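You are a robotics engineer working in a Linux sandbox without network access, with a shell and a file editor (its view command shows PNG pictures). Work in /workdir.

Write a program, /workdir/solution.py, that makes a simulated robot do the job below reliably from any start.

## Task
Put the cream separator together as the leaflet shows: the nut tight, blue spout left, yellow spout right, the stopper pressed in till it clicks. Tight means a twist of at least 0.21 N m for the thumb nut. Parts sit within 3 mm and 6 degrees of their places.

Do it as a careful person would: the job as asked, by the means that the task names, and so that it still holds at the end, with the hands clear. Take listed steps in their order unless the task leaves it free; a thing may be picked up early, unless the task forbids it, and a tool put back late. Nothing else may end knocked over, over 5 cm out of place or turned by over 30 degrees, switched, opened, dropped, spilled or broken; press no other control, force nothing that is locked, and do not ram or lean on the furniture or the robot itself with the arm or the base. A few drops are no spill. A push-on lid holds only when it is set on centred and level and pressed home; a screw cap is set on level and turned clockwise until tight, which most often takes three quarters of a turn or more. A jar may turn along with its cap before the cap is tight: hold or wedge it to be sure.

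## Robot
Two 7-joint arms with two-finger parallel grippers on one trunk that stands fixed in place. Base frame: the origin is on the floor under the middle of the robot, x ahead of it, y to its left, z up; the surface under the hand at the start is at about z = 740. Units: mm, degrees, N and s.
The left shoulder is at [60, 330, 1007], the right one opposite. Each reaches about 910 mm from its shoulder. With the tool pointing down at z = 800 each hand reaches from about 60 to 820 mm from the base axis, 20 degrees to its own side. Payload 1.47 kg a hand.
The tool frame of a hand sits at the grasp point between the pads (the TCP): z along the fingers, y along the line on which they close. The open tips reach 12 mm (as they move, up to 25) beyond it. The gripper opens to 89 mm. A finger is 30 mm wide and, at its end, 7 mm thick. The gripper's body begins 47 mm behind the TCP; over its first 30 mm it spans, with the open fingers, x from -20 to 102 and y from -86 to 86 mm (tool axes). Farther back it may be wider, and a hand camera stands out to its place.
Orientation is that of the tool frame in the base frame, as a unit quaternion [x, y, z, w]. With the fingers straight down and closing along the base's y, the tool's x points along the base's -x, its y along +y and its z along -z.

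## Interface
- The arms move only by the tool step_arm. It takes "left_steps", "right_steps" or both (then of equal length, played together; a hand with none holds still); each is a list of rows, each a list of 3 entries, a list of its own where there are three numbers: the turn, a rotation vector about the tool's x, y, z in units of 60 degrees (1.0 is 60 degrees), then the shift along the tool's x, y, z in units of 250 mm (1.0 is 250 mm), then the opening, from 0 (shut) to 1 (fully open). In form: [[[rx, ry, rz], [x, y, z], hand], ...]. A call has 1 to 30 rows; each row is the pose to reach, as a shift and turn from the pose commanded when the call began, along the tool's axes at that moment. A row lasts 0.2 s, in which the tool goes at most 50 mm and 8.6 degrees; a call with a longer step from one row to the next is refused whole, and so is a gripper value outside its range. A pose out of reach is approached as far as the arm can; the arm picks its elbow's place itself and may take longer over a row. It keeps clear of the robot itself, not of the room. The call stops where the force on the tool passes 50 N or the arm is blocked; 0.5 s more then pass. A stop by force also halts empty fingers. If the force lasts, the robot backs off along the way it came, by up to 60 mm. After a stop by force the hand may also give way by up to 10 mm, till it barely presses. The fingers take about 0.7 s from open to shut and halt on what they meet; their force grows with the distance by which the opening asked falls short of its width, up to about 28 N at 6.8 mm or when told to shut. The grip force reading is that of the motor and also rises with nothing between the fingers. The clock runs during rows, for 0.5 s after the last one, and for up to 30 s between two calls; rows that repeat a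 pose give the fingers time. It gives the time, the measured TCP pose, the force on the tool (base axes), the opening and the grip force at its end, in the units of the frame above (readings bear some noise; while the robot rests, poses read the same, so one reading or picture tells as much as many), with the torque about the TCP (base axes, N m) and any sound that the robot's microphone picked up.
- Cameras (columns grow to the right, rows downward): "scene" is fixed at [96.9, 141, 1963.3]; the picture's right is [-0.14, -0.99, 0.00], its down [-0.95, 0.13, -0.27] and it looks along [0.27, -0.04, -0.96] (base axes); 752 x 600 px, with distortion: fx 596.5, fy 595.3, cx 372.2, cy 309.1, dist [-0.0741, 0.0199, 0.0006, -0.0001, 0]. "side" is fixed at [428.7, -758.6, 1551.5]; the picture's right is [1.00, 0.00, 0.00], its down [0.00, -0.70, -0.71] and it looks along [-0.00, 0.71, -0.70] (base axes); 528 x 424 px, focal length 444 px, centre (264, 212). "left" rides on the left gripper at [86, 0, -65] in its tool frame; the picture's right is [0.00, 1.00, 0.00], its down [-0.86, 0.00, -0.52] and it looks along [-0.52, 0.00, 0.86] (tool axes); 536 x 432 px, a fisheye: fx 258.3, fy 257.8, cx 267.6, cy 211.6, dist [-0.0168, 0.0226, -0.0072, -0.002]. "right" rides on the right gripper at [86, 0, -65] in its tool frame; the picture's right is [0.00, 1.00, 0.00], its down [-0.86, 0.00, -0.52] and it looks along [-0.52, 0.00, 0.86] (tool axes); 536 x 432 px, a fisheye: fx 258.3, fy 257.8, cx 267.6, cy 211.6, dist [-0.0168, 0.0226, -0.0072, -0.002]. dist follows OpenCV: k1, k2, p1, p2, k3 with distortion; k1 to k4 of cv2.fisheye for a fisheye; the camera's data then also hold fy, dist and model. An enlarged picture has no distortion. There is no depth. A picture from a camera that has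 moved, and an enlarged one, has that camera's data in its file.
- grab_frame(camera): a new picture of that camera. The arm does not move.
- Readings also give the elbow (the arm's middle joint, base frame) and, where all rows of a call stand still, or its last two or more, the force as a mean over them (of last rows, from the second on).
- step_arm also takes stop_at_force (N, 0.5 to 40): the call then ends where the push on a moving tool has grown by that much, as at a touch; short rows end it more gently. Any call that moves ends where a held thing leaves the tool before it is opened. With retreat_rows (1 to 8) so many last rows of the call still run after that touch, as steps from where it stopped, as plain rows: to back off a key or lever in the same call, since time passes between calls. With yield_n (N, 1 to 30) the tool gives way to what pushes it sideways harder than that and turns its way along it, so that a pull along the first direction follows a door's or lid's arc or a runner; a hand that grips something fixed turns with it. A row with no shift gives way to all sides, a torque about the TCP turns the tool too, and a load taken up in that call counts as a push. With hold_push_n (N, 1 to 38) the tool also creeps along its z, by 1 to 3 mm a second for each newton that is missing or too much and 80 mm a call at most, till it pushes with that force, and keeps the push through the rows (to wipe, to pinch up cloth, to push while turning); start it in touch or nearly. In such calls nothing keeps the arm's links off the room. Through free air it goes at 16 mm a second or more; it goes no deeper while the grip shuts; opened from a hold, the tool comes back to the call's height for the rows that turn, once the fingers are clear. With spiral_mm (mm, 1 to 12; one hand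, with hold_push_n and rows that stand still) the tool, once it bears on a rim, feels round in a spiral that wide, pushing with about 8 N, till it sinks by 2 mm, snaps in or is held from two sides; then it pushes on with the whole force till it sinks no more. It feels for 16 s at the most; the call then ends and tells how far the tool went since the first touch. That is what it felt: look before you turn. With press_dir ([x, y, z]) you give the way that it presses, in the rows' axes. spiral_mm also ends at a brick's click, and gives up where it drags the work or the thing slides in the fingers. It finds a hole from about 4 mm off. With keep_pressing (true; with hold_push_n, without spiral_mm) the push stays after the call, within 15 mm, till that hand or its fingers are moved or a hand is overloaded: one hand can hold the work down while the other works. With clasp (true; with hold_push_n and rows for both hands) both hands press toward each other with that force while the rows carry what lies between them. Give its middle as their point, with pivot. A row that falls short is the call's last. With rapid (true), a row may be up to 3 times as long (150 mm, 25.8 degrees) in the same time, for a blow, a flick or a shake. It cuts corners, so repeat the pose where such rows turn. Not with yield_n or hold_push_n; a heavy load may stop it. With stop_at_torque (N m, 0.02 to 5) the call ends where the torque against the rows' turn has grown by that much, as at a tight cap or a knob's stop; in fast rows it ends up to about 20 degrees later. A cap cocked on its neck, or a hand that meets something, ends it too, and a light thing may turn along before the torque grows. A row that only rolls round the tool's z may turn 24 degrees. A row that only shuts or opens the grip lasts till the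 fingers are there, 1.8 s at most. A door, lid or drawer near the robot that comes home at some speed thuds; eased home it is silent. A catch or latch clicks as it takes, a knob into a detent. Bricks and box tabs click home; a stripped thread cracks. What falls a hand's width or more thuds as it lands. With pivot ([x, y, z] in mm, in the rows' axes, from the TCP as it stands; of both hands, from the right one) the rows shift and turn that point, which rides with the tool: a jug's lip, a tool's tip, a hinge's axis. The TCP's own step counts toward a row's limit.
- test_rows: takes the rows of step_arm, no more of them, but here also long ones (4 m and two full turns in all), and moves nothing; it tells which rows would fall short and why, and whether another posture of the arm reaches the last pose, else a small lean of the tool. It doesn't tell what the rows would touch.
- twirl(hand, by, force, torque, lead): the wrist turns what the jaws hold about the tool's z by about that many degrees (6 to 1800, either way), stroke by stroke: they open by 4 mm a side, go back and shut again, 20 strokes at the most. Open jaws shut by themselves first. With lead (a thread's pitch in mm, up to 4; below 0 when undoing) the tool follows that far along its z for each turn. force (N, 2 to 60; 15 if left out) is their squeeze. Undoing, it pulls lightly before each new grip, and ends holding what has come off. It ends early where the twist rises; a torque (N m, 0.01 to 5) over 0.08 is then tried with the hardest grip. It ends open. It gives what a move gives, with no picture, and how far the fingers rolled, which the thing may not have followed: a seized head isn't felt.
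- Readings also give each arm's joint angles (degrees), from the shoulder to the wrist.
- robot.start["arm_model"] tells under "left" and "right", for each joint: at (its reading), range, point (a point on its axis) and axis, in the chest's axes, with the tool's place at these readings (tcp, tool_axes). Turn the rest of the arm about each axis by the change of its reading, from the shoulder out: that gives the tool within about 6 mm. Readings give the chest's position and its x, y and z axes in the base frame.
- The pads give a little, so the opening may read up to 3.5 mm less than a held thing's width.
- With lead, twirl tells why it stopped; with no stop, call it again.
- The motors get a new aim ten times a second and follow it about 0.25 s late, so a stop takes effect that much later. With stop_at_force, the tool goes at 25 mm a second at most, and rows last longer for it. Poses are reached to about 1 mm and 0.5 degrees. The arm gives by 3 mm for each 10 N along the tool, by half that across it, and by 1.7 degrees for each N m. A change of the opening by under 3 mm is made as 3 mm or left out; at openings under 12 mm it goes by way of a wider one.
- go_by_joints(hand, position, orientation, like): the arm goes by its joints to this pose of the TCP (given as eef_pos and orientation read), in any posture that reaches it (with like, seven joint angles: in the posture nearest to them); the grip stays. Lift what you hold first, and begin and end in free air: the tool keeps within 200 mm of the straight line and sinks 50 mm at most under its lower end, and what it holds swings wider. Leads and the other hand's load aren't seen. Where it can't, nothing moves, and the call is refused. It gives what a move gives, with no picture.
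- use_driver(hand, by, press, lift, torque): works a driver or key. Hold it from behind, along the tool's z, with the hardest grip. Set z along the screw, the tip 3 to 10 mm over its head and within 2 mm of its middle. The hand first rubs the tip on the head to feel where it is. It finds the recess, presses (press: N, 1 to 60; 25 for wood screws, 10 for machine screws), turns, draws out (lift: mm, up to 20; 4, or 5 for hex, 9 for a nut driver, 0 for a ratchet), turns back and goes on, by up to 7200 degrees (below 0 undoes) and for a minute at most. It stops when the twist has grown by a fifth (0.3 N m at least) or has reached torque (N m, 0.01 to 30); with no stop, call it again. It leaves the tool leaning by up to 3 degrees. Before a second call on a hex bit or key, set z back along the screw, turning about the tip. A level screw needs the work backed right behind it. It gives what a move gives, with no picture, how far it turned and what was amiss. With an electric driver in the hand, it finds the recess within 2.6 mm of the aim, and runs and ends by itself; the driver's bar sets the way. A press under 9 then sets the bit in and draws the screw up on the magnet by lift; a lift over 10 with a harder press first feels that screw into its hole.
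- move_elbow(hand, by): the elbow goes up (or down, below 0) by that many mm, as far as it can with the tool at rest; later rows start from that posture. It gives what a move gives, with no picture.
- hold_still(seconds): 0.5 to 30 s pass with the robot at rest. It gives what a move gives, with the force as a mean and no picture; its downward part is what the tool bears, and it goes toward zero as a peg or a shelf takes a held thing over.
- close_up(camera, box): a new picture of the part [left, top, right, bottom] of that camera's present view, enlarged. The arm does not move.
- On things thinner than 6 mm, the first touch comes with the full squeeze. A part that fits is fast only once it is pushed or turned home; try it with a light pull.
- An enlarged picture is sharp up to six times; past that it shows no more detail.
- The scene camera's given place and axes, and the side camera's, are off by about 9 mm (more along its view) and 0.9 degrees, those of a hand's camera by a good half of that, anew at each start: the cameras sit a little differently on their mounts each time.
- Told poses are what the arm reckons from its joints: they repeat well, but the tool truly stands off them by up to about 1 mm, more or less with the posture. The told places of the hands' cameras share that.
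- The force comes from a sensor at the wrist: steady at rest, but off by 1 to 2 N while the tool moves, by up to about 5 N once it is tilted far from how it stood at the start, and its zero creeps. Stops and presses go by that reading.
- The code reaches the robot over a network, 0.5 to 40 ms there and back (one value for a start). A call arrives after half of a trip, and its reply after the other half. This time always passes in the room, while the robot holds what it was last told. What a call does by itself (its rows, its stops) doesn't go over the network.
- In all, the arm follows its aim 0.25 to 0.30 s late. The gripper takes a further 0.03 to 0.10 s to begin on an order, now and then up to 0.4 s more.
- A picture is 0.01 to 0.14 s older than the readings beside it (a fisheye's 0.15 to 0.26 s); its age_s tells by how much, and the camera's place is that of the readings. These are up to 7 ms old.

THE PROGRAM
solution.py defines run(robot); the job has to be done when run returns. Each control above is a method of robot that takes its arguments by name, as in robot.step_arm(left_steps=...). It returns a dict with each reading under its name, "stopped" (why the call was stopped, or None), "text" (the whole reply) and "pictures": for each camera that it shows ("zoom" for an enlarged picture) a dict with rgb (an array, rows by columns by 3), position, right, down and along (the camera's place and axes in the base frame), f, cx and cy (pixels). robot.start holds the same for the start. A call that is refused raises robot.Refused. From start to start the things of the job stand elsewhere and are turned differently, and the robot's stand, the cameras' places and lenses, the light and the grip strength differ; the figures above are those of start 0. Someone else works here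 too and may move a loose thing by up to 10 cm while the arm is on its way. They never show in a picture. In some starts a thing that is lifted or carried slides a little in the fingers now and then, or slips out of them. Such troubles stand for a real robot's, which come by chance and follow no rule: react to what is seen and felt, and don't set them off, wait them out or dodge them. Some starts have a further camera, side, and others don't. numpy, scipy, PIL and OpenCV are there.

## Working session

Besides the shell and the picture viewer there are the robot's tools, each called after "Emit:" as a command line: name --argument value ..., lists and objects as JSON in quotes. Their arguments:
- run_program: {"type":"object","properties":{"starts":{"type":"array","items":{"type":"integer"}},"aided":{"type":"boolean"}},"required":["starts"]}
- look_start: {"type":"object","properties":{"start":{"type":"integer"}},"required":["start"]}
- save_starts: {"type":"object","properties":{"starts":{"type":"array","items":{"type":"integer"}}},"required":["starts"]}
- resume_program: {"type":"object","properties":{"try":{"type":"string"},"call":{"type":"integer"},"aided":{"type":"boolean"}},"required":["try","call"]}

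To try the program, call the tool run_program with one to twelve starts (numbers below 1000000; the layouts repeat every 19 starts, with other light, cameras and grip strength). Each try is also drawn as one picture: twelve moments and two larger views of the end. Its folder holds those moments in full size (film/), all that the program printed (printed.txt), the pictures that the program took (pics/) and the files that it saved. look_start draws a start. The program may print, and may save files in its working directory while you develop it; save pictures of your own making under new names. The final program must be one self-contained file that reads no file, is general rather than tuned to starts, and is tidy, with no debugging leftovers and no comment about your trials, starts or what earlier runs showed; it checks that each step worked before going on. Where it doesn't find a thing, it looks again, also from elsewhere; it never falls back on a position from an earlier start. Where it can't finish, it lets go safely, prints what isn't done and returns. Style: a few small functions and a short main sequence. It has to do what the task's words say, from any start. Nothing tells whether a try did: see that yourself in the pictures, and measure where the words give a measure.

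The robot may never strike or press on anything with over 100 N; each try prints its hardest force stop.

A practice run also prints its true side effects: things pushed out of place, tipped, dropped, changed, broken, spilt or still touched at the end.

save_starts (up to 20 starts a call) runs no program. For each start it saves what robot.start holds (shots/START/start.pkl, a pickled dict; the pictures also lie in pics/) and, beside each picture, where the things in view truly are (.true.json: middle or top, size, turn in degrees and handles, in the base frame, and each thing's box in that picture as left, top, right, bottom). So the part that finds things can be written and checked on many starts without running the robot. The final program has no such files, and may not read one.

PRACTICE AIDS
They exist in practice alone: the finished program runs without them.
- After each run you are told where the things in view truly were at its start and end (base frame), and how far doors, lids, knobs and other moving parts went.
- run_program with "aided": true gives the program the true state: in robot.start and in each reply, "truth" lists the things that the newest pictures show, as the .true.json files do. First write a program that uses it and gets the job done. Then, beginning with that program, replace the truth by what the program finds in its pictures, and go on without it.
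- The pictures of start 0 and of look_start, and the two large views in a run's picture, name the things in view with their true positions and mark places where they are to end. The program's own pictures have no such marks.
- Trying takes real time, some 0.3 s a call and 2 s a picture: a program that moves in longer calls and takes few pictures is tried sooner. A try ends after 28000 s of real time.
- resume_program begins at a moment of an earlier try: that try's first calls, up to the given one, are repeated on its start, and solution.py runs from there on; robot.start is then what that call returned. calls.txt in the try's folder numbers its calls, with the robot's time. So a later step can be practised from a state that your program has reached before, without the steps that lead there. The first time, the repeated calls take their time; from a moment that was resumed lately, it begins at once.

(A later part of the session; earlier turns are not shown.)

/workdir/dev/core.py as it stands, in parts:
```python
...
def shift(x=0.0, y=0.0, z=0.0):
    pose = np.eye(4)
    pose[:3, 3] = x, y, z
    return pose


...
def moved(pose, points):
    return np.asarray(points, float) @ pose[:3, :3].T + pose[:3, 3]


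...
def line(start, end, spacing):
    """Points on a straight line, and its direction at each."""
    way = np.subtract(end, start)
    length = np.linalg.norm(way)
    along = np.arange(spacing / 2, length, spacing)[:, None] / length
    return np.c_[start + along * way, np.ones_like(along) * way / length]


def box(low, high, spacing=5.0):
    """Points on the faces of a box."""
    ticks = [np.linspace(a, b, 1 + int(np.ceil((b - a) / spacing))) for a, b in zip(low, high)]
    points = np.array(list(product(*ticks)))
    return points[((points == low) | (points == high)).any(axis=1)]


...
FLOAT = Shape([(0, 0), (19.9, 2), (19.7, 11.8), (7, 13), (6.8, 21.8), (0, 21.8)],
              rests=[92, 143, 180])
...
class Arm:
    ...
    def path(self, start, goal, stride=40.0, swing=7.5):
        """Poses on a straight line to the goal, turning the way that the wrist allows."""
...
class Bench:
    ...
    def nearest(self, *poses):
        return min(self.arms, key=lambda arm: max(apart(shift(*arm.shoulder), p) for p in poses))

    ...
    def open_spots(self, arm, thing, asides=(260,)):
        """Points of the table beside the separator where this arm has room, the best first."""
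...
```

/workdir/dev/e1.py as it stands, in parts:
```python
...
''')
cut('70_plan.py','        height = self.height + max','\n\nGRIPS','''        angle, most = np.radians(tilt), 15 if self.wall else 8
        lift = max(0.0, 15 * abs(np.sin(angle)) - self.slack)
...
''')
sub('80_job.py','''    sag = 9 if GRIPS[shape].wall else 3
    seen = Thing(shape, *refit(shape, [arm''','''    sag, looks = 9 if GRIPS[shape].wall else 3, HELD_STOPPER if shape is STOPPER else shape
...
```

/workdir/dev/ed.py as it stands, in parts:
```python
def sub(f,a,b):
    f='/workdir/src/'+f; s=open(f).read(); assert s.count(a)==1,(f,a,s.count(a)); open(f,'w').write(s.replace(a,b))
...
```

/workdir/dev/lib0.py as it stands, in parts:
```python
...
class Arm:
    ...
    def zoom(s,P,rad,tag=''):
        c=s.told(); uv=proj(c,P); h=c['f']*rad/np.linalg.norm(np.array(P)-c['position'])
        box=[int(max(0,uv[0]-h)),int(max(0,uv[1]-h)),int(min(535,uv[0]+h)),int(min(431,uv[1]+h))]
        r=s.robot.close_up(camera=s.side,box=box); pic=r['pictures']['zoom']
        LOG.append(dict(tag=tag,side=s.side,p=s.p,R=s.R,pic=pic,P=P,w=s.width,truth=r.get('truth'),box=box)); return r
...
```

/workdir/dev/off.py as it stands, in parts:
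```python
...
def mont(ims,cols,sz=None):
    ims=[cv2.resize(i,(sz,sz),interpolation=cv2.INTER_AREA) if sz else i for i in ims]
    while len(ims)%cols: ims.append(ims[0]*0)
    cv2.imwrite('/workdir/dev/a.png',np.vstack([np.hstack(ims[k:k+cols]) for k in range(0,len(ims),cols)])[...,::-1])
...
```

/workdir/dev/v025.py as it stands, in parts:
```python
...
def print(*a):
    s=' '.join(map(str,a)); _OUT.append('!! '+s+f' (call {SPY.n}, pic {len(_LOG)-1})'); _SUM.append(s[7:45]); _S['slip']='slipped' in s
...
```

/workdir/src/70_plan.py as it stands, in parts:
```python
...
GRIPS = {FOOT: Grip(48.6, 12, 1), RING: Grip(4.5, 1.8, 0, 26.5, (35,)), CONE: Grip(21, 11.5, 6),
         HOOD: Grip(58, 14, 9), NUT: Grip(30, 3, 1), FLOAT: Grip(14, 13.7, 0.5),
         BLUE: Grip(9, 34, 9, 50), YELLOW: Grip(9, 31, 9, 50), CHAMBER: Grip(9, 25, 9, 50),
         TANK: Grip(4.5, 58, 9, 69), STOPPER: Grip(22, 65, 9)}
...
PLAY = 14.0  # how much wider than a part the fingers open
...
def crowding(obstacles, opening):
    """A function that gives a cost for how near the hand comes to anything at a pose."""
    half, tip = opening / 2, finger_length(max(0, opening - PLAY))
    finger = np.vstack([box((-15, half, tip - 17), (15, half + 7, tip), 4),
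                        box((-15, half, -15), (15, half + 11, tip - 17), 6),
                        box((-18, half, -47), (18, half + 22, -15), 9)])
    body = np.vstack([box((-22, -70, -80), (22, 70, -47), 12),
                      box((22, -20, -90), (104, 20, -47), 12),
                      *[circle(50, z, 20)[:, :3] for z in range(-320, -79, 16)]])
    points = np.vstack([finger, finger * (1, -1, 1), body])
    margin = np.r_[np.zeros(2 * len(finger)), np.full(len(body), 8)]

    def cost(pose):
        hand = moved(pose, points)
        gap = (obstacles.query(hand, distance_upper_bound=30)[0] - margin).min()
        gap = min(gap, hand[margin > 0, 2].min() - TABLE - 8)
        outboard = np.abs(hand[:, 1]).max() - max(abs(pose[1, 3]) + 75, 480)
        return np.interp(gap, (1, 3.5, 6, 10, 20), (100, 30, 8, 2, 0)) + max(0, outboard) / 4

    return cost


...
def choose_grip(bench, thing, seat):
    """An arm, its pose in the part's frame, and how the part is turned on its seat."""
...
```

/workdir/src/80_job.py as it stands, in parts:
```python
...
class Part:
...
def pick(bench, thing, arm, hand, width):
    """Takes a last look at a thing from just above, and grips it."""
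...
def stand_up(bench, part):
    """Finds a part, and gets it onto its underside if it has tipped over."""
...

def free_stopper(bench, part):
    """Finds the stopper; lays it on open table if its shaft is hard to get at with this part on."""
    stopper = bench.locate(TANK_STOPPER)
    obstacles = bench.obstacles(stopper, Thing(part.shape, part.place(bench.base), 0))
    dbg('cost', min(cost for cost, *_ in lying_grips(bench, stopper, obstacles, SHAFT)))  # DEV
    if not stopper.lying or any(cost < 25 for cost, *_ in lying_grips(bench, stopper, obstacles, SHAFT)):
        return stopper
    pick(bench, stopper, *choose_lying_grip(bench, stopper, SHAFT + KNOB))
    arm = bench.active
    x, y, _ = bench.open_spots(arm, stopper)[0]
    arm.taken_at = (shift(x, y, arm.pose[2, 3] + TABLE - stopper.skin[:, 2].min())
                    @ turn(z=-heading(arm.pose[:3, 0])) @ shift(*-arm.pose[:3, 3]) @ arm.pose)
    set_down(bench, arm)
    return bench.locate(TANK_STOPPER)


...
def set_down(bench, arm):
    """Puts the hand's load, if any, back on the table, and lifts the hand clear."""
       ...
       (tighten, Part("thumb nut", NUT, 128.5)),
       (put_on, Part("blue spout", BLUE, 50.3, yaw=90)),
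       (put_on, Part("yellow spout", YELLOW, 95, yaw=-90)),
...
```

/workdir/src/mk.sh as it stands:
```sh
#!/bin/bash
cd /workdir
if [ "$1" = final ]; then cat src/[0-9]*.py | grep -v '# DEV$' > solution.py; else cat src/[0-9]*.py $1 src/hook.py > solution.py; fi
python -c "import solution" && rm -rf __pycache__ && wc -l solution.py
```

```bash
cd /workdir/dev && cat > t.py <<'E'
from ed import *
sub('80_job.py','''def free_stopper(bench, part):''','''def free_float(bench, part):
    """Moves the float to open table if it stands where a spout's tube will overhang it."""
    tubes = cKDTree(moved(bench.base, line((0, -120, 0), (0, 120, 0), 4)[:, :3]))
    if any(thing.shape is FLOAT and tubes.query(thing.middle)[0] < 50 for thing in bench.loose):
        thing = stand_up(bench, part)
        spot = shift(*bench.open_spots(bench.nearest(thing.pose), thing, (260, 330, 400))[0])
        arm, hand, spin = choose_grip(bench, thing, spot)
        pick(bench, thing, arm, hand, GRIPS[FLOAT].width)
        arm.taken_at = spot @ spin @ hand
        set_down(bench, arm)


def free_stopper(bench, part):''')
sub('80_job.py','''       (put_on, Part("blue spout",''','''       (free_float, Part("milk float", FLOAT, 149)),
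       (put_on, Part("blue spout",''')
sub('70_plan.py','''    finger = np.vstack([box((-15, half, tip - 17), (15, half + 7, tip), 4),
                        box((-15, half, -15), (15, half + 11, tip - 17), 6),
                        box((-18, half, -47), (18, half + 22, -15), 9)])''','''    finger = np.vstack([box((-15, half, tip - 17), (15, half + 7, tip), 4),
                        box((-15, half - PLAY / 2, -15), (15, half + 11, tip - 17), 6),
                        box((-18, half - PLAY / 2, -47), (18, half + 22, -15), 10)])''')
E
cat ed.py; python t.py && python costs.py
```

```text
def sub(f,a,b):
    f='/workdir/src/'+f; s=open(f).read(); assert s.count(a)==1,(f,a,s.count(a)); open(f,'w').write(s.replace(a,b))
def cut(f,a,z,b):
    "replace from a up to (not including) z"
    f='/workdir/src/'+f; s=open(f).read(); assert s.count(a)==1,(f,a,s.count(a)); i=s.index(a); j=s.index(z,i+1) if z else len(s); open(f,'w').write(s[:i]+b+s[j:])
0 by100 |  ring 15l [369. 333.]
1 by-1
2 by-100 |  ring 13l [363. -44.]
3 by-50
4 by-50 |  ring 13l [409. 416.]
5 by-51 |  ring 15l [345. 197.] | b nut 65r [396. -17.]
6 by50 |  ring 20l [256. 435.]
7 by-50 |  ring 13l [330. -83.]
8 by-50 |  ring 13l [357. -43.]
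9 by50 |  ring 17l [405. 365.]
10 by-0
11 by-50 |  cone 47r [ 795. -109.]
12 by-50 |  ring 15l [365. 403.]
13 by101
14 by50 |  ring 13l [411. 256.]
15 by-100 |  ring 14l [ 325. -158.]
16 by50 |  ring 14r [296. 222.]
17 by0 |  ring 12r [374. 131.] | float 22l [470. 134.]
18 by-0 |  ring 13l [403. 223.]
```

```bash
cd /workdir && src/mk.sh final && awk 'length>100' solution.py | wc -l && awk 'length>105' solution.py | wc -l; grep -n 'dbg\|DEV' solution.py; python -m pyflakes solution.py 2>&1 | head
```

```text
1402 solution.py
20
2
python3.13: No module named pyflakes
```

Emit:
run_program --starts '[100,101,102,103,104,105,106,107,108,112]'

```text
start 100: the program ran to its end; ended at 902 s after 582 calls; force stops 0; side effects: none; picture: runs/032_start100/film.png
truly, at the start (base frame, mm): bowl foot middle [331.0, 64.0, 755.0], turned -20.0 degrees; rubber ring middle [345.0, 197.0, 744.0], turned -39.0 degrees; steel cone middle [443.0, 89.0, 749.0], turned -79.0 degrees; steel cone middle [388.0, 363.0, 749.0], turned 17.0 degrees; steel cone middle [654.0, 311.0, 749.0], turned -110.0 degrees; brass cone middle [533.0, 109.0, 749.0], turned -3.0 degrees; bowl hood middle [456.0, 216.0, 768.0], turned -7.0 degrees; blue spout middle [371.0, -175.0, 765.0], turned 117.0 degrees; yellow spout middle [580.0, -251.0, 764.0], turned 12.0 degrees; float chamber middle [393.0, -392.0, 761.0], turned 8.0 degrees; milk float middle [546.0, 273.0, 751.0], turned -17.0 degrees; milk tank middle [597.0, -514.0, 777.0], turned 76.0 degrees; thumb nut middle [396.0, -17.0, 747.0], turned 86.0 degrees; tank stopper middle [617.0, 82.0, 750.0], turned -147.0 degrees
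truly, at the end (base frame, mm): bowl foot middle [480.0, -50.0, 809.0], turned -47.0 degrees; rubber ring middle [480.0, -50.0, 808.0], turned -115.0 degrees; steel cone middle [480.0, -50.0, 824.0], turned -90.0 degrees; steel cone middle [479.0, -50.0, 833.0], turned -29.0 degrees; steel cone middle [480.0, -50.0, 842.0], turned -141.0 degrees; brass cone middle [480.0, -50.0, 851.0], turned -21.0 degrees; bowl hood middle [480.0, -50.0, 840.0], turned -39.0 degrees; blue spout middle [481.0, -17.0, 816.0], turned 89.0 degrees; yellow spout middle [480.0, -81.0, 859.0], turned -88.0 degrees; float chamber middle [480.0, -49.0, 898.0], turned 39.0 degrees; milk float middle [480.0, -50.0, 900.0], turned -62.0 degrees; milk tank middle [481.0, -49.0, 951.0], turned 136.0 degrees; thumb nut middle [480.0, -50.0, 876.0], turned 9.0 degrees; tank stopper middle [481.0, -49.0, 968.0], turned -138.0 degrees
The separator is put together.

start 101: the program ran to its end; ended at 1000 s after 632 calls; force stops 0; side effects: none; picture: runs/032_start101/film.png
truly, at the start (base frame, mm): bowl foot middle [525.0, 201.0, 755.0], turned -36.0 degrees; rubber ring middle [256.0, 435.0, 744.0], turned -52.0 degrees; steel cone middle [603.0, 79.0, 749.0], turned 43.0 degrees; steel cone middle [274.0, 44.0, 749.0], turned 75.0 degrees; steel cone middle [336.0, 284.0, 749.0], turned -167.0 degrees; brass cone middle [632.0, 362.0, 749.0], turned 108.0 degrees; bowl hood middle [489.0, 448.0, 768.0], turned -162.0 degrees; blue spout middle [324.0, -148.0, 765.0], turned -84.0 degrees; yellow spout middle [524.0, -116.0, 764.0], turned -67.0 degrees; float chamber middle [303.0, -364.0, 761.0], turned -166.0 degrees; milk float middle [337.0, 441.0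, 751.0], turned 7.0 degrees; milk tank middle [534.0, -416.0, 777.0], turned 82.0 degrees; thumb nut middle [445.0, 214.0, 747.0], turned -76.0 degrees; tank stopper middle [634.0, 139.0, 750.0], turned -120.0 degrees; tap block middle [624.0, 210.0, 751.0], turned -91.0 degrees
truly, at the end (base frame, mm): bowl foot middle [430.0, 50.0, 809.0], turned -50.0 degrees; rubber ring middle [430.0, 50.0, 808.0], turned 170.0 degrees; steel cone middle [430.0, 50.0, 842.0], turned 13.0 degrees; steel cone middle [430.0, 50.0, 824.0], turned 60.0 degrees; steel cone middle [430.0, 50.0, 833.0], turned 179.0 degrees; brass cone middle [430.0, 50.0, 851.0], turned 73.0 degrees; bowl hood middle [431.0, 50.0, 840.0], turned 148.0 degrees; blue spout middle [431.0, 82.0, 816.0], turned 89.0 degrees; yellow spout middle [431.0, 17.0, 859.0], turned -90.0 degrees; float chamber middle [431.0, 50.0, 898.0], turned 178.0 degrees; milk float middle [430.0, 50.0, 900.0], turned -39.0 degrees; milk tank middle [430.0, 50.0, 951.0], turned 142.0 degrees; thumb nut middle [430.0, 50.0, 876.0], turned -18.0 degrees; tank stopper middle [430.0, 50.0, 968.0], turned 34.0 degrees
put_on (float chamber): it is no longer where it was
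The separator is put together.

start 102: the program ran to its end; ended at 1189 s after 705 calls; force stops 0; side effects: none; picture: runs/032_start102/film.png
truly, at the start (base frame, mm): bowl foot middle [444.0, 229.0, 755.0], turned -153.0 degrees; rubber ring middle [330.0, -83.0, 744.0], turned -37.0 degrees; steel cone middle [749.0, -58.0, 749.0], turned 179.0 degrees; steel cone middle [353.0, 120.0, 749.0], turned -68.0 degrees; steel cone middle [348.0, 375.0, 749.0], turned -94.0 degrees; brass cone middle [335.0, 11.0, 749.0], turned 54.0 degrees; bowl hood middle [339.0, 271.0, 768.0], turned 94.0 degrees; blue spout middle [356.0, -263.0, 765.0], turned -83.0 degrees; yellow spout middle [664.0, -206.0, 764.0], turned -18.0 degrees; float chamber middle [409.0, -528.0, 761.0], turned -140.0 degrees; milk float middle [503.0, 409.0, 751.0], turned -179.0 degrees; milk tank middle [623.0, -503.0, 777.0], turned -44.0 degrees; thumb nut middle [587.0, 107.0, 747.0], turned -73.0 degrees; tank stopper middle [673.0, 130.0, 750.0], turned -180.0 degrees; tap block middle [620.0, 210.0, 751.0], turned -90.0 degrees
truly, at the end (base frame, mm): bowl foot middle [480.0, -50.0, 809.0], turned 180.0 degrees; rubber ring middle [480.0, -51.0, 808.0], turned 116.0 degrees; steel cone middle [910.0, -51.0, 749.0], turned -146.0 degrees; steel cone middle [480.0, -50.0, 824.0], turned -39.0 degrees; steel cone middle [480.0, -50.0, 834.0], turned -153.0 degrees; brass cone middle [335.0, 11.0, 749.0], turned 54.0 degrees; bowl hood middle [339.0, 271.0, 768.0], turned 94.0 degrees; blue spout middle [356.0, -263.0, 765.0], turned -83.0 degrees; yellow spout middle [664.0, -206.0, 764.0], turned -18.0 degrees; float chamber middle [409.0, -528.0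, 761.0], turned -140.0 degrees; milk float middle [503.0, 409.0, 751.0], turned -179.0 degrees; milk tank middle [623.0, -503.0, 777.0], turned -44.0 degrees; thumb nut middle [587.0, 107.0, 747.0], turned -73.0 degrees; tank stopper middle [673.0, 130.0, 750.0], turned -180.0 degrees
put_on (rubber ring): the fingers shut to 0.0 mm and not to 4.5 mm
put_on (steel cone): it slipped out of the fingers
put_on (steel cone): it is nowhere to be seen
put_on (steel cone): it is nowhere to be seen
put_on (steel cone): it is nowhere to be seen
put_on (steel cone): it is nowhere to be seen
put_on (steel cone): it is nowhere to be seen
put_on (steel cone): it is nowhere to be seen
put_on (steel cone): it is nowhere to be seen
Not done: put_on (steel cone), put_on (brass cone), put_on (bowl hood), put_on (thumb nut), tighten (thumb nut), free_float (milk float), put_on (blue spout), put_on (yellow spout), put_on (float chamber), put_on (milk float), free_stopper (milk tank), put_on (milk tank), put_on (tank stopper), press_home (tank stopper)

start 103: the program ran to its end; ended at 1009 s after 620 calls; force stops 0; side effects: none; picture: runs/032_start103/film.png
truly, at the start (base frame, mm): bowl foot middle [316.0, -132.0, 755.0], turned 101.0 degrees; rubber ring middle [357.0, -43.0, 744.0], turned 103.0 degrees; steel cone middle [639.0, 93.0, 749.0], turned -116.0 degrees; steel cone middle [481.0, 71.0, 749.0], turned 97.0 degrees; steel cone middle [327.0, 381.0, 749.0], turned 157.0 degrees; brass cone middle [360.0, 117.0, 749.0], turned -2.0 degrees; bowl hood middle [461.0, 287.0, 768.0], turned 10.0 degrees; blue spout middle [392.0, -294.0, 765.0], turned -112.0 degrees; yellow spout middle [657.0, -321.0, 764.0], turned 22.0 degrees; float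 chamber middle [339.0, -477.0, 761.0], turned -9.0 degrees; milk float middle [492.0, 368.0, 751.0], turned 91.0 degrees; milk tank middle [543.0, -535.0, 777.0], turned -14.0 degrees; thumb nut middle [558.0, 130.0, 747.0], turned -50.0 degrees; tank stopper middle [628.0, 247.0, 750.0], turned 140.0 degrees; tap block middle [552.0, 238.0, 751.0], turned -58.0 degrees
truly, at the end (base frame, mm): bowl foot middle [480.0, -50.0, 809.0], turned 115.0 degrees; rubber ring middle [480.0, -51.0, 808.0], turned -148.0 degrees; steel cone middle [480.0, -50.0, 824.0], turned -150.0 degrees; steel cone middle [480.0, -50.0, 842.0], turned -12.0 degrees; steel cone middle [480.0, -50.0, 833.0], turned 93.0 degrees; brass cone middle [480.0, -50.0, 851.0], turned -20.0 degrees; bowl hood middle [480.0, -51.0, 840.0], turned -38.0 degrees; blue spout middle [481.0, -17.0, 816.0], turned 90.0 degrees; yellow spout middle [481.0, -82.0, 859.0], turned -90.0 degrees; float chamber middle [480.0, -50.0, 898.0], turned 22.0 degrees; milk float middle [480.0, -51.0, 900.0], turned 45.0 degrees; milk tank middle [480.0, -49.0, 951.0], turned 44.0 degrees; thumb nut middle [480.0, -50.0, 876.0], turned 28.0 degrees; tank stopper middle [480.0, -49.0, 968.0], turned 43.0 degrees; tap block middle [552.0, 238.0, 751.0], turned -58.0 degrees
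put_on (rubber ring): the fingers shut to 0.0 mm and not to 4.5 mm
The separator is put together.

start 104: the program ran to its end; ended at 959 s after 596 calls; force stops 0; side effects: none; picture: runs/032_start104/film.png
truly, at the start (base frame, mm): bowl foot middle [542.0, 165.0, 755.0], turned -29.0 degrees; rubber ring middle [405.0, 365.0, 744.0], turned -76.0 degrees; steel cone middle [750.0, 59.0, 749.0], turned 164.0 degrees; steel cone middle [430.0, 534.0, 749.0], turned -68.0 degrees; steel cone middle [446.0, 264.0, 749.0], turned 166.0 degrees; brass cone middle [644.0, 201.0, 749.0], turned -175.0 degrees; bowl hood middle [497.0, 376.0, 768.0], turned 170.0 degrees; blue spout middle [425.0, -49.0, 765.0], turned 95.0 degrees; yellow spout middle [655.0, -121.0, 764.0], turned -174.0 degrees; float chamber middle [412.0, -458.0, 761.0], turned 72.0 degrees; milk float middle [465.0, 453.0, 751.0], turned 150.0 degrees; milk tank middle [592.0, -428.0, 777.0], turned -70.0 degrees; thumb nut middle [631.0, 380.0, 747.0], turned -156.0 degrees; tank stopper middle [706.0, 232.0, 750.0], turned 71.0 degrees
truly, at the end (base frame, mm): bowl foot middle [530.0, 50.0, 809.0], turned -150.0 degrees; rubber ring middle [531.0, 50.0, 808.0], turned -160.0 degrees; steel cone middle [530.0, 49.0, 842.0], turned 145.0 degrees; steel cone middle [530.0, 49.0, 833.0], turned -132.0 degrees; steel cone middle [530.0, 49.0, 824.0], turned 165.0 degrees; brass cone middle [530.0, 50.0, 851.0], turned 109.0 degrees; bowl hood middle [530.0, 49.0, 840.0], turned 124.0 degrees; blue spout middle [530.0, 82.0, 816.0], turned 90.0 degrees; yellow spout middle [530.0, 18.0, 859.0], turned -89.0 degrees; float chamber middle [530.0, 50.0, 898.0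], turned 132.0 degrees; milk float middle [531.0, 49.0, 900.0], turned 104.0 degrees; milk tank middle [529.0, 50.0, 951.0], turned -29.0 degrees; thumb nut middle [530.0, 50.0, 876.0], turned -11.0 degrees; tank stopper middle [529.0, 50.0, 968.0], turned 46.0 degrees
The separator is put together.

start 105: the program ran to its end; ended at 1075 s after 673 calls; force stops 0; side effects: none; picture: runs/032_start105/film.png
truly, at the start (base frame, mm): bowl foot middle [636.0, 164.0, 755.0], turned -59.0 degrees; rubber ring middle [368.0, 27.0, 744.0], turned -95.0 degrees; steel cone middle [372.0, 361.0, 749.0], turned 148.0 degrees; steel cone middle [427.0, 138.0, 749.0], turned 104.0 degrees; steel cone middle [429.0, 264.0, 749.0], turned -133.0 degrees; brass cone middle [546.0, 375.0, 749.0], turned -106.0 degrees; bowl hood middle [375.0, 461.0, 768.0], turned 78.0 degrees; blue spout middle [359.0, -220.0, 765.0], turned -86.0 degrees; yellow spout middle [607.0, -132.0, 764.0], turned 6.0 degrees; float chamber middle [371.0, -476.0, 761.0], turned 117.0 degrees; milk float middle [503.0, 140.0, 751.0], turned -35.0 degrees; milk tank middle [558.0, -437.0, 777.0], turned -66.0 degrees; thumb nut middle [504.0, 301.0, 747.0], turned 127.0 degrees; tank stopper middle [598.0, 78.0, 757.0], turned 134.0 degrees
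truly, at the end (base frame, mm): bowl foot middle [480.0, 0.0, 809.0], turned -30.0 degrees; rubber ring middle [480.0, 1.0, 808.0], turned 123.0 degrees; steel cone middle [480.0, 0.0, 842.0], turned 94.0 degrees; steel cone middle [479.0, 0.0, 824.0], turned 135.0 degrees; steel cone middle [480.0, 0.0, 833.0], turned -148.0 degrees; brass cone middle [480.0, 0.0, 851.0], turned -146.0 degrees; bowl hood middle [480.0, 0.0, 840.0], turned 3.0 degrees; blue spout middle [478.0, 32.0, 816.0], turned 93.0 degrees; yellow spout middle [481.0, -33.0, 859.0], turned -89.0 degrees; float chamber middle [480.0, 1.0, 898.0], turned 163.0 degrees; milk float middle [480.0, 0.0, 900.0], turned -162.0 degrees; milk tank middle [479.0, 2.0, 951.0], turned -20.0 degrees; thumb nut middle [480.0, 0.0, 876.0], turned 160.0 degrees; tank stopper middle [479.0, 2.0, 968.0], turned -168.0 degrees
put_on (steel cone): the fingers shut to 0.0 mm and not to 21 mm
free_float (milk float): it slipped out of the fingers
The separator is put together.

start 106: the program ran to its end; ended at 939 s after 590 calls; force stops 0; side effects: none; picture: runs/032_start106/film.png
truly, at the start (base frame, mm): bowl foot middle [477.0, 21.0, 755.0], turned -137.0 degrees; rubber ring middle [491.0, 174.0, 744.0], turned -80.0 degrees; steel cone middle [433.0, 338.0, 749.0], turned 23.0 degrees; steel cone middle [488.0, -128.0, 749.0], turned -109.0 degrees; steel cone middle [763.0, 143.0, 749.0], turned 40.0 degrees; brass cone middle [795.0, -109.0, 749.0], turned 21.0 degrees; bowl hood middle [575.0, 304.0, 768.0], turned 6.0 degrees; blue spout middle [492.0, -303.0, 765.0], turned -113.0 degrees; yellow spout middle [680.0, -375.0, 764.0], turned -1.0 degrees; float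 chamber middle [478.0, -500.0, 761.0], turned 1.0 degrees; milk float middle [735.0, 379.0, 751.0], turned 86.0 degrees; milk tank middle [665.0, -549.0, 777.0], turned -98.0 degrees; thumb nut middle [653.0, 223.0, 747.0], turned -77.0 degrees; tank stopper middle [627.0, 110.0, 792.0], turned -123.0 degrees; tap block middle [627.0, 110.0, 751.0], turned -123.0 degrees
truly, at the end (base frame, mm): bowl foot middle [580.0, -50.0, 809.0], turned -105.0 degrees; rubber ring middle [580.0, -50.0, 808.0], turned -157.0 degrees; steel cone middle [580.0, -50.0, 824.0], turned 11.0 degrees; steel cone middle [580.0, -51.0, 842.0], turned -79.0 degrees; steel cone middle [580.0, -51.0, 833.0], turned 41.0 degrees; brass cone middle [580.0, -51.0, 851.0], turned -15.0 degrees; bowl hood middle [580.0, -51.0, 840.0], turned -30.0 degrees; blue spout middle [581.0, -17.0, 816.0], turned 87.0 degrees; yellow spout middle [580.0, -82.0, 859.0], turned -90.0 degrees; float chamber middle [580.0, -50.0, 898.0], turned 46.0 degrees; milk float middle [580.0, -50.0, 900.0], turned 56.0 degrees; milk tank middle [580.0, -49.0, 951.0], turned -83.0 degrees; thumb nut middle [580.0, -50.0, 875.0], turned -91.0 degrees; tank stopper middle [580.0, -49.0, 968.0], turned -134.0 degrees
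put_on (rubber ring): the fingers shut to 0.0 mm and not to 4.5 mm
The separator is put together.

start 107: the program ran to its end; ended at 969 s after 603 calls; force stops 0; side effects: none; picture: runs/032_start107/film.png
truly, at the start (base frame, mm): bowl foot middle [287.0, 63.0, 755.0], turned -28.0 degrees; rubber ring middle [365.0, 403.0, 744.0], turned 91.0 degrees; steel cone middle [376.0, 271.0, 749.0], turned -148.0 degrees; steel cone middle [311.0, -34.0, 749.0], turned 160.0 degrees; steel cone middle [538.0, 305.0, 749.0], turned 168.0 degrees; brass cone middle [530.0, 85.0, 749.0], turned 103.0 degrees; bowl hood middle [269.0, 428.0, 768.0], turned -42.0 degrees; blue spout middle [303.0, -250.0, 765.0], turned -85.0 degrees; yellow spout middle [483.0, -294.0, 764.0], turned 173.0 degrees; float chamber middle [337.0, -453.0, 761.0], turned -159.0 degrees; milk float middle [299.0, 193.0, 751.0], turned 8.0 degrees; milk tank middle [691.0, -375.0, 777.0], turned 137.0 degrees; thumb nut middle [458.0, 121.0, 747.0], turned 37.0 degrees; tank stopper middle [653.0, 205.0, 750.0], turned -122.0 degrees; tap block middle [570.0, 210.0, 751.0], turned -90.0 degrees
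truly, at the end (base frame, mm): bowl foot middle [430.0, -50.0, 809.0], turned -57.0 degrees; rubber ring middle [429.0, -50.0, 808.0], turned -168.0 degrees; steel cone middle [430.0, -50.0, 842.0], turned -179.0 degrees; steel cone middle [430.0, -49.0, 833.0], turned 147.0 degrees; steel cone middle [430.0, -50.0, 824.0], turned 123.0 degrees; brass cone middle [430.0, -50.0, 851.0], turned 89.0 degrees; bowl hood middle [430.0, -50.0, 840.0], turned -87.0 degrees; blue spout middle [430.0, -17.0, 816.0], turned 90.0 degrees; yellow spout middle [430.0, -82.0, 859.0], turned -90.0 degrees; float chamber middle [430.0, -50.0, 898.0], turned -173.0 degrees; milk float middle [429.0, -51.0, 900.0], turned -7.0 degrees; milk tank middle [429.0, -50.0, 951.0], turned -163.0 degrees; thumb nut middle [430.0, -50.0, 876.0], turned 65.0 degrees; tank stopper middle [429.0, -50.0, 968.0], turned -140.0 degrees; tap block middle [570.0, 210.0, 751.0], turned -90.0 degrees
The separator is put together.

start 108: the program ran to its end; ended at 958 s after 593 calls; force stops 0; side effects: none; picture: runs/032_start108/film.png
truly, at the start (base frame, mm): bowl foot middle [265.0, 281.0, 755.0], turned 154.0 degrees; rubber ring middle [330.0, 597.0, 744.0], turned -135.0 degrees; steel cone middle [638.0, 209.0, 749.0], turned 34.0 degrees; steel cone middle [472.0, 550.0, 749.0], turned -129.0 degrees; steel cone middle [390.0, 287.0, 749.0], turned 134.0 degrees; brass cone middle [273.0, 128.0, 749.0], turned -67.0 degrees; bowl hood middle [326.0, 393.0, 768.0], turned 163.0 degrees; blue spout middle [319.0, -69.0, 765.0], turned -66.0 degrees; yellow spout middle [675.0, 10.0, 764.0], turned -41.0 degrees; float chamber middle [455.0, -273.0,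 761.0], turned -170.0 degrees; milk float middle [529.0, 265.0, 751.0], turned 59.0 degrees; milk tank middle [675.0, -353.0, 777.0], turned 31.0 degrees; thumb nut middle [415.0, 374.0, 747.0], turned 20.0 degrees; tank stopper middle [558.0, 414.0, 750.0], turned 127.0 degrees; tap block middle [492.0, 417.0, 751.0], turned -93.0 degrees
truly, at the end (base frame, mm): bowl foot middle [430.0, 100.0, 809.0], turned 139.0 degrees; rubber ring middle [430.0, 100.0, 808.0], turned 98.0 degrees; steel cone middle [431.0, 100.0, 842.0], turned 65.0 degrees; steel cone middle [430.0, 100.0, 833.0], turned 172.0 degrees; steel cone middle [430.0, 100.0, 824.0], turned 138.0 degrees; brass cone middle [430.0, 100.0, 851.0], turned -70.0 degrees; bowl hood middle [430.0, 100.0, 840.0], turned 117.0 degrees; blue spout middle [430.0, 132.0, 816.0], turned 89.0 degrees; yellow spout middle [430.0, 68.0, 859.0], turned -90.0 degrees; float chamber middle [430.0, 100.0, 898.0], turned -124.0 degrees; milk float middle [431.0, 99.0, 900.0], turned 44.0 degrees; milk tank middle [430.0, 100.0, 951.0], turned 91.0 degrees; thumb nut middle [430.0, 100.0, 876.0], turned 87.0 degrees; tank stopper middle [430.0, 100.0, 968.0], turned 59.0 degrees; tap block middle [492.0, 417.0, 751.0], turned -93.0 degrees
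The separator is put together.

start 112: the program ran to its end; ended at 1044 s after 646 calls; force stops 0; side effects: none; picture: runs/032_start112/film.png
truly, at the start (base frame, mm): bowl foot middle [374.0, 244.0, 755.0], turned -162.0 degrees; rubber ring middle [374.0, 131.0, 744.0], turned -128.0 degrees; steel cone middle [470.0, -159.0, 749.0], turned -123.0 degrees; steel cone middle [467.0, 221.0, 749.0], turned 21.0 degrees; steel cone middle [626.0, 334.0, 749.0], turned -170.0 degrees; brass cone middle [410.0, 361.0, 749.0], turned 14.0 degrees; bowl hood middle [498.0, 472.0, 768.0], turned 34.0 degrees; blue spout middle [353.0, -211.0, 765.0], turned -87.0 degrees; yellow spout middle [617.0, -158.0, 764.0], turned 50.0 degrees; float chamber middle [420.0, -447.0, 761.0], turned 106.0 degrees; milk float middle [470.0, 134.0, 751.0], turned -60.0 degrees; milk tank middle [671.0, -407.0, 777.0], turned 152.0 degrees; thumb nut middle [643.0, 59.0, 747.0], turned 138.0 degrees; tank stopper middle [720.0, 180.0, 750.0], turned 159.0 degrees; tap block middle [620.0, 260.0, 751.0], turned -90.0 degrees
truly, at the end (base frame, mm): bowl foot middle [480.0, 0.0, 809.0], turned -176.0 degrees; rubber ring middle [481.0, -1.0, 808.0], turned -34.0 degrees; steel cone middle [480.0, -1.0, 833.0], turned -127.0 degrees; steel cone middle [480.0, 0.0, 842.0], turned 1.0 degrees; steel cone middle [481.0, 0.0, 824.0], turned 96.0 degrees; brass cone middle [480.0, 0.0, 851.0], turned -33.0 degrees; bowl hood middle [480.0, 0.0, 840.0], turned -28.0 degrees; blue spout middle [480.0, 32.0, 816.0], turned 90.0 degrees; yellow spout middle [480.0, -32.0, 859.0], turned -91.0 degrees; float chamber middle [480.0, 1.0, 898.0], turned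 166.0 degrees; milk float middle [481.0, 1.0, 900.0], turned -75.0 degrees; milk tank middle [481.0, 1.0, 951.0], turned -162.0 degrees; thumb nut middle [480.0, 0.0, 876.0], turned -179.0 degrees; tank stopper middle [481.0, 1.0, 968.0], turned -97.0 degrees
The separator is put together.
```

View /workdir/runs/032_start102/film.png

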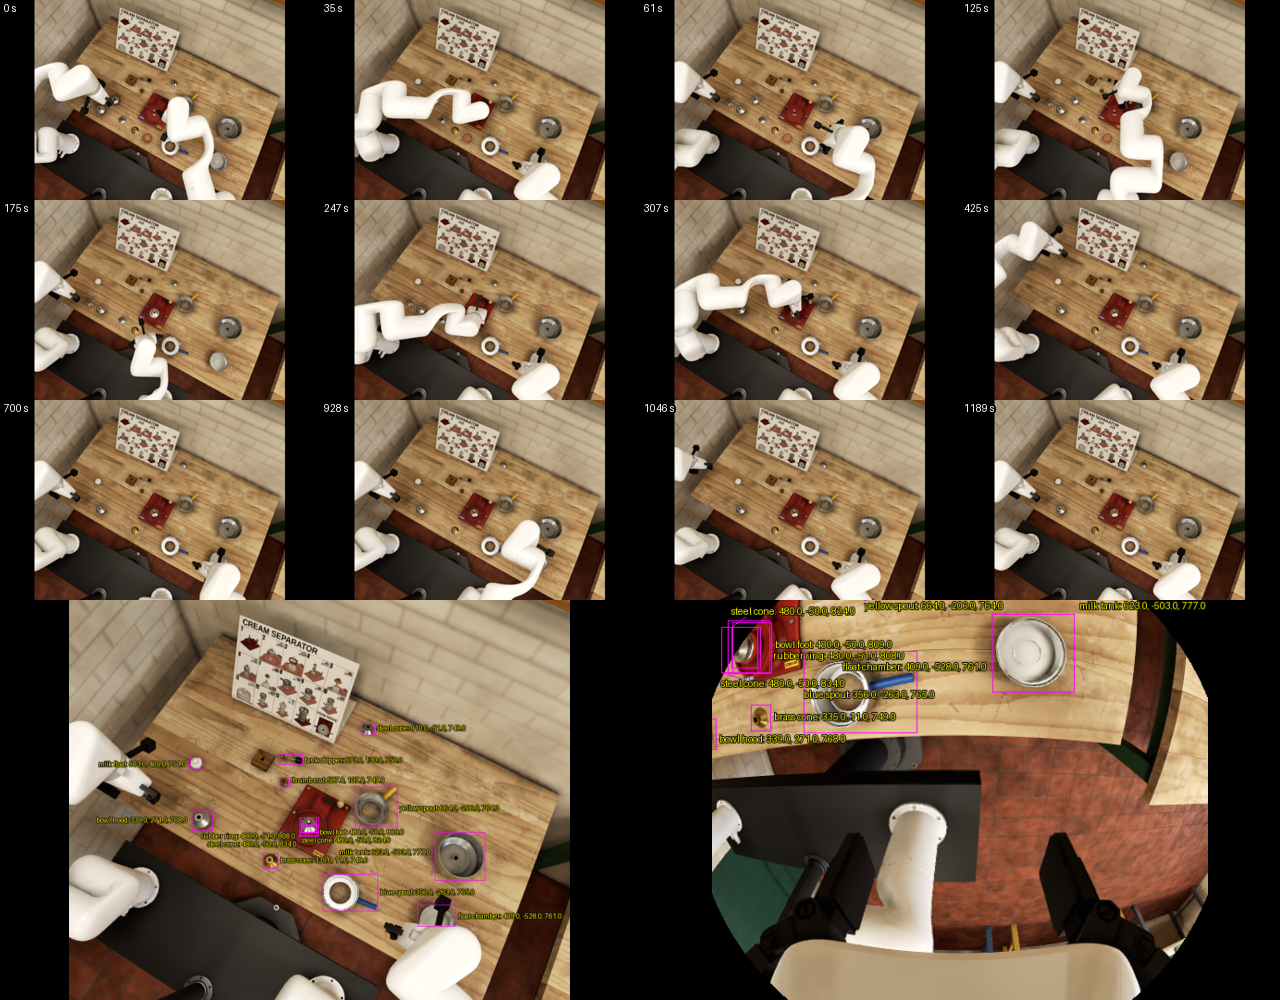

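```bash
cd /workdir; cp solution.py dev/final_032.py; ls runs/032_start102/pics | wc -l; ls runs/032_start103/pics | head -80 | tr '\n' ' '; src/mk.sh
```

```text
300
000_left.json 000_left.png 000_right.json 000_right.png 000_scene.json 000_scene.png 000_side.json 000_side.png 002_left.json 002_left.png 004_right.json 004_right.png 012_zoom.json 012_zoom.png 017_zoom.json 017_zoom.png 022_zoom.json 022_zoom.png 026_zoom.json 026_zoom.png 031_zoom.json 031_zoom.png 037_zoom.json 037_zoom.png 044_zoom.json 044_zoom.png 051_zoom.json 051_zoom.png 053_zoom.json 053_zoom.png 064_zoom.json 064_zoom.png 068_zoom.json 068_zoom.png 073_zoom.json 073_zoom.png 078_zoom.json 078_zoom.png 084_zoom.json 084_zoom.png 091_zoom.json 091_zoom.png 098_zoom.json 098_zoom.png 100_zoom.json 100_zoom.png 106_zoom.json 106_zoom.png 111_zoom.json 111_zoom.png 115_zoom.json 115_zoom.png 122_zoom.json 122_zoom.png 129_zoom.json 129_zoom.png 137_zoom.json 137_zoom.png 145_zoom.json 145_zoom.png 150_zoom.json 150_zoom.png 154_zoom.json 154_zoom.png 162_zoom.json 162_zoom.png 174_zoom.json 174_zoom.png 179_zoom.json 179_zoom.png 183_zoom.json 183_zoom.png 189_zoom.json 189_zoom.png 197_zoom.json 197_zoom.png 200_zoom.json 200_zoom.png 209_zoom.json 209_zoom.png 1476 solution.py
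```

```bash
cd /workdir && echo "JOB = JOB[:3]" > dev/x.py && src/mk.sh dev/x.py
```

```text
1477 solution.py
```

Emit:
run_program --starts '[103,106]' --aided true

```text
start 103: the program ran to its end; ended at 231 s after 159 calls; force stops 0; side effects: none; picture: runs/033_start103/film.png
truly, at the start (base frame, mm): bowl foot middle [316.0, -132.0, 755.0], turned 101.0 degrees; rubber ring middle [357.0, -43.0, 744.0], turned 103.0 degrees; steel cone middle [639.0, 93.0, 749.0], turned -116.0 degrees; steel cone middle [481.0, 71.0, 749.0], turned 97.0 degrees; steel cone middle [327.0, 381.0, 749.0], turned 157.0 degrees; brass cone middle [360.0, 117.0, 749.0], turned -2.0 degrees; bowl hood middle [461.0, 287.0, 768.0], turned 10.0 degrees; blue spout middle [392.0, -294.0, 765.0], turned -112.0 degrees; yellow spout middle [657.0, -321.0, 764.0], turned 22.0 degrees; float chamber middle [339.0, -477.0, 761.0], turned -9.0 degrees; milk float middle [492.0, 368.0, 751.0], turned 91.0 degrees; milk tank middle [543.0, -535.0, 777.0], turned -14.0 degrees; thumb nut middle [558.0, 130.0, 747.0], turned -50.0 degrees; tank stopper middle [628.0, 247.0, 750.0], turned 140.0 degrees; tap block middle [552.0, 238.0, 751.0], turned -58.0 degrees
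truly, at the end (base frame, mm): bowl foot middle [480.0, -50.0, 809.0], turned 118.0 degrees; rubber ring middle [481.0, -51.0, 812.0], turned -33.0 degrees; steel cone middle [639.0, 93.0, 749.0], turned -116.0 degrees; steel cone middle [481.0, 71.0, 749.0], turned 97.0 degrees; steel cone middle [327.0, 381.0, 749.0], turned 157.0 degrees; brass cone middle [360.0, 117.0, 749.0], turned -2.0 degrees; bowl hood middle [461.0, 287.0, 768.0], turned 10.0 degrees; blue spout middle [392.0, -294.0, 765.0], turned -112.0 degrees; yellow spout middle [657.0, -321.0, 764.0], turned 22.0 degrees; float chamber middle [339.0, -477.0, 761.0], turned -9.0 degrees; milk float middle [492.0, 368.0, 751.0], turned 91.0 degrees; milk tank middle [543.0, -535.0, 777.0], turned -14.0 degrees; thumb nut middle [558.0, 130.0, 747.0], turned -50.0 degrees; tank stopper middle [628.0, 247.0, 750.0], turned 140.0 degrees; tap block middle [552.0, 238.0, 751.0], turned -58.0 degrees
arator is put together. | base [480 -50] elbow 560 1174 real 239

start 106: the program ran to its end; ended at 211 s after 151 calls; force stops 0; side effects: none; picture: runs/033_start106/film.png
truly, at the start (base frame, mm): bowl foot middle [477.0, 21.0, 755.0], turned -137.0 degrees; rubber ring middle [491.0, 174.0, 744.0], turned -80.0 degrees; steel cone middle [433.0, 338.0, 749.0], turned 23.0 degrees; steel cone middle [488.0, -128.0, 749.0], turned -109.0 degrees; steel cone middle [763.0, 143.0, 749.0], turned 40.0 degrees; brass cone middle [795.0, -109.0, 749.0], turned 21.0 degrees; bowl hood middle [575.0, 304.0, 768.0], turned 6.0 degrees; blue spout middle [492.0, -303.0, 765.0], turned -113.0 degrees; yellow spout middle [680.0, -375.0, 764.0], turned -1.0 degrees; float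 chamber middle [478.0, -500.0, 761.0], turned 1.0 degrees; milk float middle [735.0, 379.0, 751.0], turned 86.0 degrees; milk tank middle [665.0, -549.0, 777.0], turned -98.0 degrees; thumb nut middle [653.0, 223.0, 747.0], turned -77.0 degrees; tank stopper middle [627.0, 110.0, 792.0], turned -123.0 degrees; tap block middle [627.0, 110.0, 751.0], turned -123.0 degrees
truly, at the end (base frame, mm): bowl foot middle [580.0, -50.0, 809.0], turned -105.0 degrees; rubber ring middle [580.0, -49.0, 808.0], turned -45.0 degrees; steel cone middle [433.0, 338.0, 749.0], turned 23.0 degrees; steel cone middle [488.0, -128.0, 749.0], turned -109.0 degrees; steel cone middle [763.0, 143.0, 749.0], turned 40.0 degrees; brass cone middle [795.0, -109.0, 749.0], turned 21.0 degrees; bowl hood middle [575.0, 304.0, 768.0], turned 6.0 degrees; blue spout middle [492.0, -303.0, 765.0], turned -113.0 degrees; yellow spout middle [680.0, -375.0, 764.0], turned -1.0 degrees; float chamber middle [478.0, -500.0, 761.0], turned 1.0 degrees; milk float middle [735.0, 379.0, 751.0], turned 86.0 degrees; milk tank middle [665.0, -549.0, 777.0], turned -98.0 degrees; thumb nut middle [653.0, 223.0, 747.0], turned -77.0 degrees; tank stopper middle [627.0, 110.0, 792.0], turned -123.0 degrees
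arator is put together. | base [580 -51] elbow 537 1187 real 224
```

```bash
cd /workdir && for s in 103 106; do grep -A20 'put_on rubber' runs/033_start$s/dbg.txt | cut -c1-150; done; grep -h -A5 'put_on rubber' runs/031*/dbg.txt runs/030*/dbg.txt | grep held | cut -c1-120
```

```text
== put_on rubber ring call 118 t 171 cpu 67
 elbow left -99 [-26.0 -51.0 16.0 138.0 12.0 91.0 -15.0] [-20.0 -50.0 13.0 138.0 9.0 90.0 -12.0]
 confirm p25 ev38 d[-0.2 0.2 0.0 0.0 0.0 0.0] err[-0.4 -0.2 0.0] lean0/0
 plan left tw114 tilt35 [337 -26 771] tw-62 tilt35 [506 -49 835]
 elbow left -192 [-38.0 -48.0 89.0 117.0 14.0 68.0 89.0] [-56.0 -12.0 120.0 117.0 -24.0 71.0 119.0]
 hover p26 ev32 d[0.0 -0.6 0.0 0.0 0.0 0.0] err[-0.4 -0.8 0.0] lean0/0
 held p27 ev26 d[-2.8 1.4 4.0 0.2 -4.5 -0.1] err[-1.4 1.0 -2.5] lean5/0 w3.6
 held p28 ev23 d[0.3 -0.2 -0.6 0.0 -0.0 -0.0] err[-1.8 0.3 -2.6] lean0/4 w3.6
 lower [0.2 0.1 0.1]
 inspect p29 ev33 d[0.3 -0.2 4.5 6.9 5.7 0.0] err[-0.6 -0.0 0.4] lean9/8
!! The separator is put together. (call 159, pic 29)
== put_on rubber ring call 114 t 161 cpu 65
 confirm p25 ev37 d[-0.3 0.4 0.0 0.0 0.0 0.0] err[0.5 -0.3 0.0] lean0/0
 plan left tw-102 tilt35 [518 169 771] tw-50 tilt35 [605 -42 835]
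 hover p26 ev32 d[0.2 0.0 0.0 0.0 0.0 0.0] err[0.7 -0.3 0.0] lean0/0
 held p27 ev31 d[1.1 0.6 2.2 -5.4 -1.2 -0.0] err[-0.7 -0.1 -0.1] lean4/3 w4.5
 held p28 ev29 d[-0.5 -0.8 0.4 0.0 0.0 -0.0] err[0.2 -0.7 -0.8] lean0/1 w4.5
 lower [0.1 -0.3 0.5]
 inspect p29 ev29 d[0.1 0.7 0.3 0.0 0.0 -0.0] err[0.0 -0.9 0.3] lean0/0
 elbow left 208 [56.0 -60.0 -30.0 136.0 -26.0 99.0 35.0] [21.0 -48.0 -12.0 138.0 -9.0 90.0 12.0]
!! The separator is put together. (call 151, pic 29)
 held p27 ev24 d[0.8 -0.2 4.0 8.5 -2.3 -0.0] err[0.2 -0.7 -2.1] lean7/3 w4.4
 held p27 ev25 d[1.4 -2.1 3.3 7.4 -2.7 0.0] err[-0.6 0.9 -0.7] lean7/4 w4.3
 held p28 ev21 d[-0.4 0.1 -0.0 0.0 -0.0 -0.0] err[-0.7 1.1 -0.7] lean0/2 w4.3
 held p31 ev26 d[1.1 -1.5 4.0 5.2 -1.8 -0.0] err[-0.7 0.4 -1.7] lean5/1 w4.4
 held p27 ev17 d[0.3 -1.3 0.2 -0.0 -0.0 -0.0] err[0.4 -0.1 0.1] lean0/0 w4.5
 held p27 ev22 d[0.9 -1.5 3.4 5.2 -3.9 0.2] err[-0.7 0.4 -1.9] lean6/4 w4.4
 held p31 ev27 d[1.3 0.6 3.9 9.6 -1.9 -0.0] err[0.4 -1.1 -0.7] lean8/6 w4.4
 held p32 ev24 d[1.2 -0.4 0.2 0.0 -0.0 0.0] err[1.2 -1.6 0.1] lean0/2 w4.4
 held p27 ev23 d[1.7 -0.6 4.4 6.9 -2.3 0.0] err[-0.4 0.7 -1.5] lean6/3 w4.3
 held p28 ev21 d[-0.3 0.1 -0.1 -0.0 0.0 -0.0] err[-0.2 0.2 -1.2] lean0/3 w4.3
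 held p27 ev20 d[2.0 -0.1 -0.5 0.0 0.0 -0.0] err[-0.3 0.1 -0.2] lean0/3 w4.4
 held p27 ev24 d[-0.2 0.8 0.5 0.0 0.0 -0.0] err[-0.3 1.7 -2.3] lean0/1 w3.6
 held p27 ev25 d[-1.1 -0.6 4.6 4.4 -1.8 -0.0] err[-0.4 0.2 -2.5] lean4/0 w4.0
 held p28 ev23 d[-0.0 0.5 -0.3 0.0 -0.0 0.0] err[0.2 0.3 -2.6] lean0/4 w4.0
```

```bash
cd /workdir && sed -n 136,152p runs/032_start103/calls.txt | tr '\n' ';'; echo; sed -n 136,152p runs/033_start103/calls.txt | tr '\n' ';'; ls runs/032_start106/pics runs/032_start102/pics | grep 'png' | grep '^1[2-7]' | tr '\n' ' '; cd dev; cat > t.py <<'E'
from off import *
import os
ims=[]
for s in (103,106,102):
    fs=sorted(glob.glob(f'/workdir/runs/032_start{s}/pics/*zoom.png'))
    ims+=[cv2.imread(f)[...,::-1] for f in (fs[23],fs[26],fs[27],fs[30])]; print([os.path.basename(fs[k]) for k in (23,26,27,30)])
mont(ims,4,280)
E
python t.py
```

```text
136 196.3 s move_elbow;137 198.7 s step_arm;138 199.7 s hold_still;139 199.7 s close_up;140 203.0 s step_arm;141 203.9 s step_arm;142 204.8 s step_arm;143 207.3 s step_arm;144 208.1 s step_arm;145 210.8 s step_arm;146 210.8 s test_rows;147 213.1 s step_arm;148 214.0 s move_elbow;149 215.0 s hold_still;150 215.1 s close_up;151 219.1 s test_rows;152 221.2 s step_arm;
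136 194.5 s step_arm;137 196.0 s move_elbow;138 198.3 s step_arm;139 199.3 s hold_still;140 199.3 s close_up;141 202.7 s step_arm;142 204.0 s step_arm;143 206.4 s step_arm;144 211.5 s step_arm;145 213.2 s step_arm;146 214.2 s hold_still;147 214.2 s close_up;148 215.4 s step_arm;149 216.4 s hold_still;150 216.4 s close_up;151 217.7 s step_arm;152 221.1 s step_arm;123_zoom.png 130_zoom.png 138_zoom.png 144_zoom.png 149_zoom.png 154_zoom.png 161_zoom.png 173_zoom.png 177_zoom.png 125_zoom.png 133_zoom.png 140_zoom.png 145_zoom.png 149_zoom.png 154_zoom.png 164_zoom.png 169_zoom.png 173_zoom.png 179_zoom.png ['145_zoom.png', '162_zoom.png', '174_zoom.png', '189_zoom.png']
['140_zoom.png', '154_zoom.png', '164_zoom.png', '179_zoom.png']
['144_zoom.png', '161_zoom.png', '173_zoom.png', '189_zoom.png']
```

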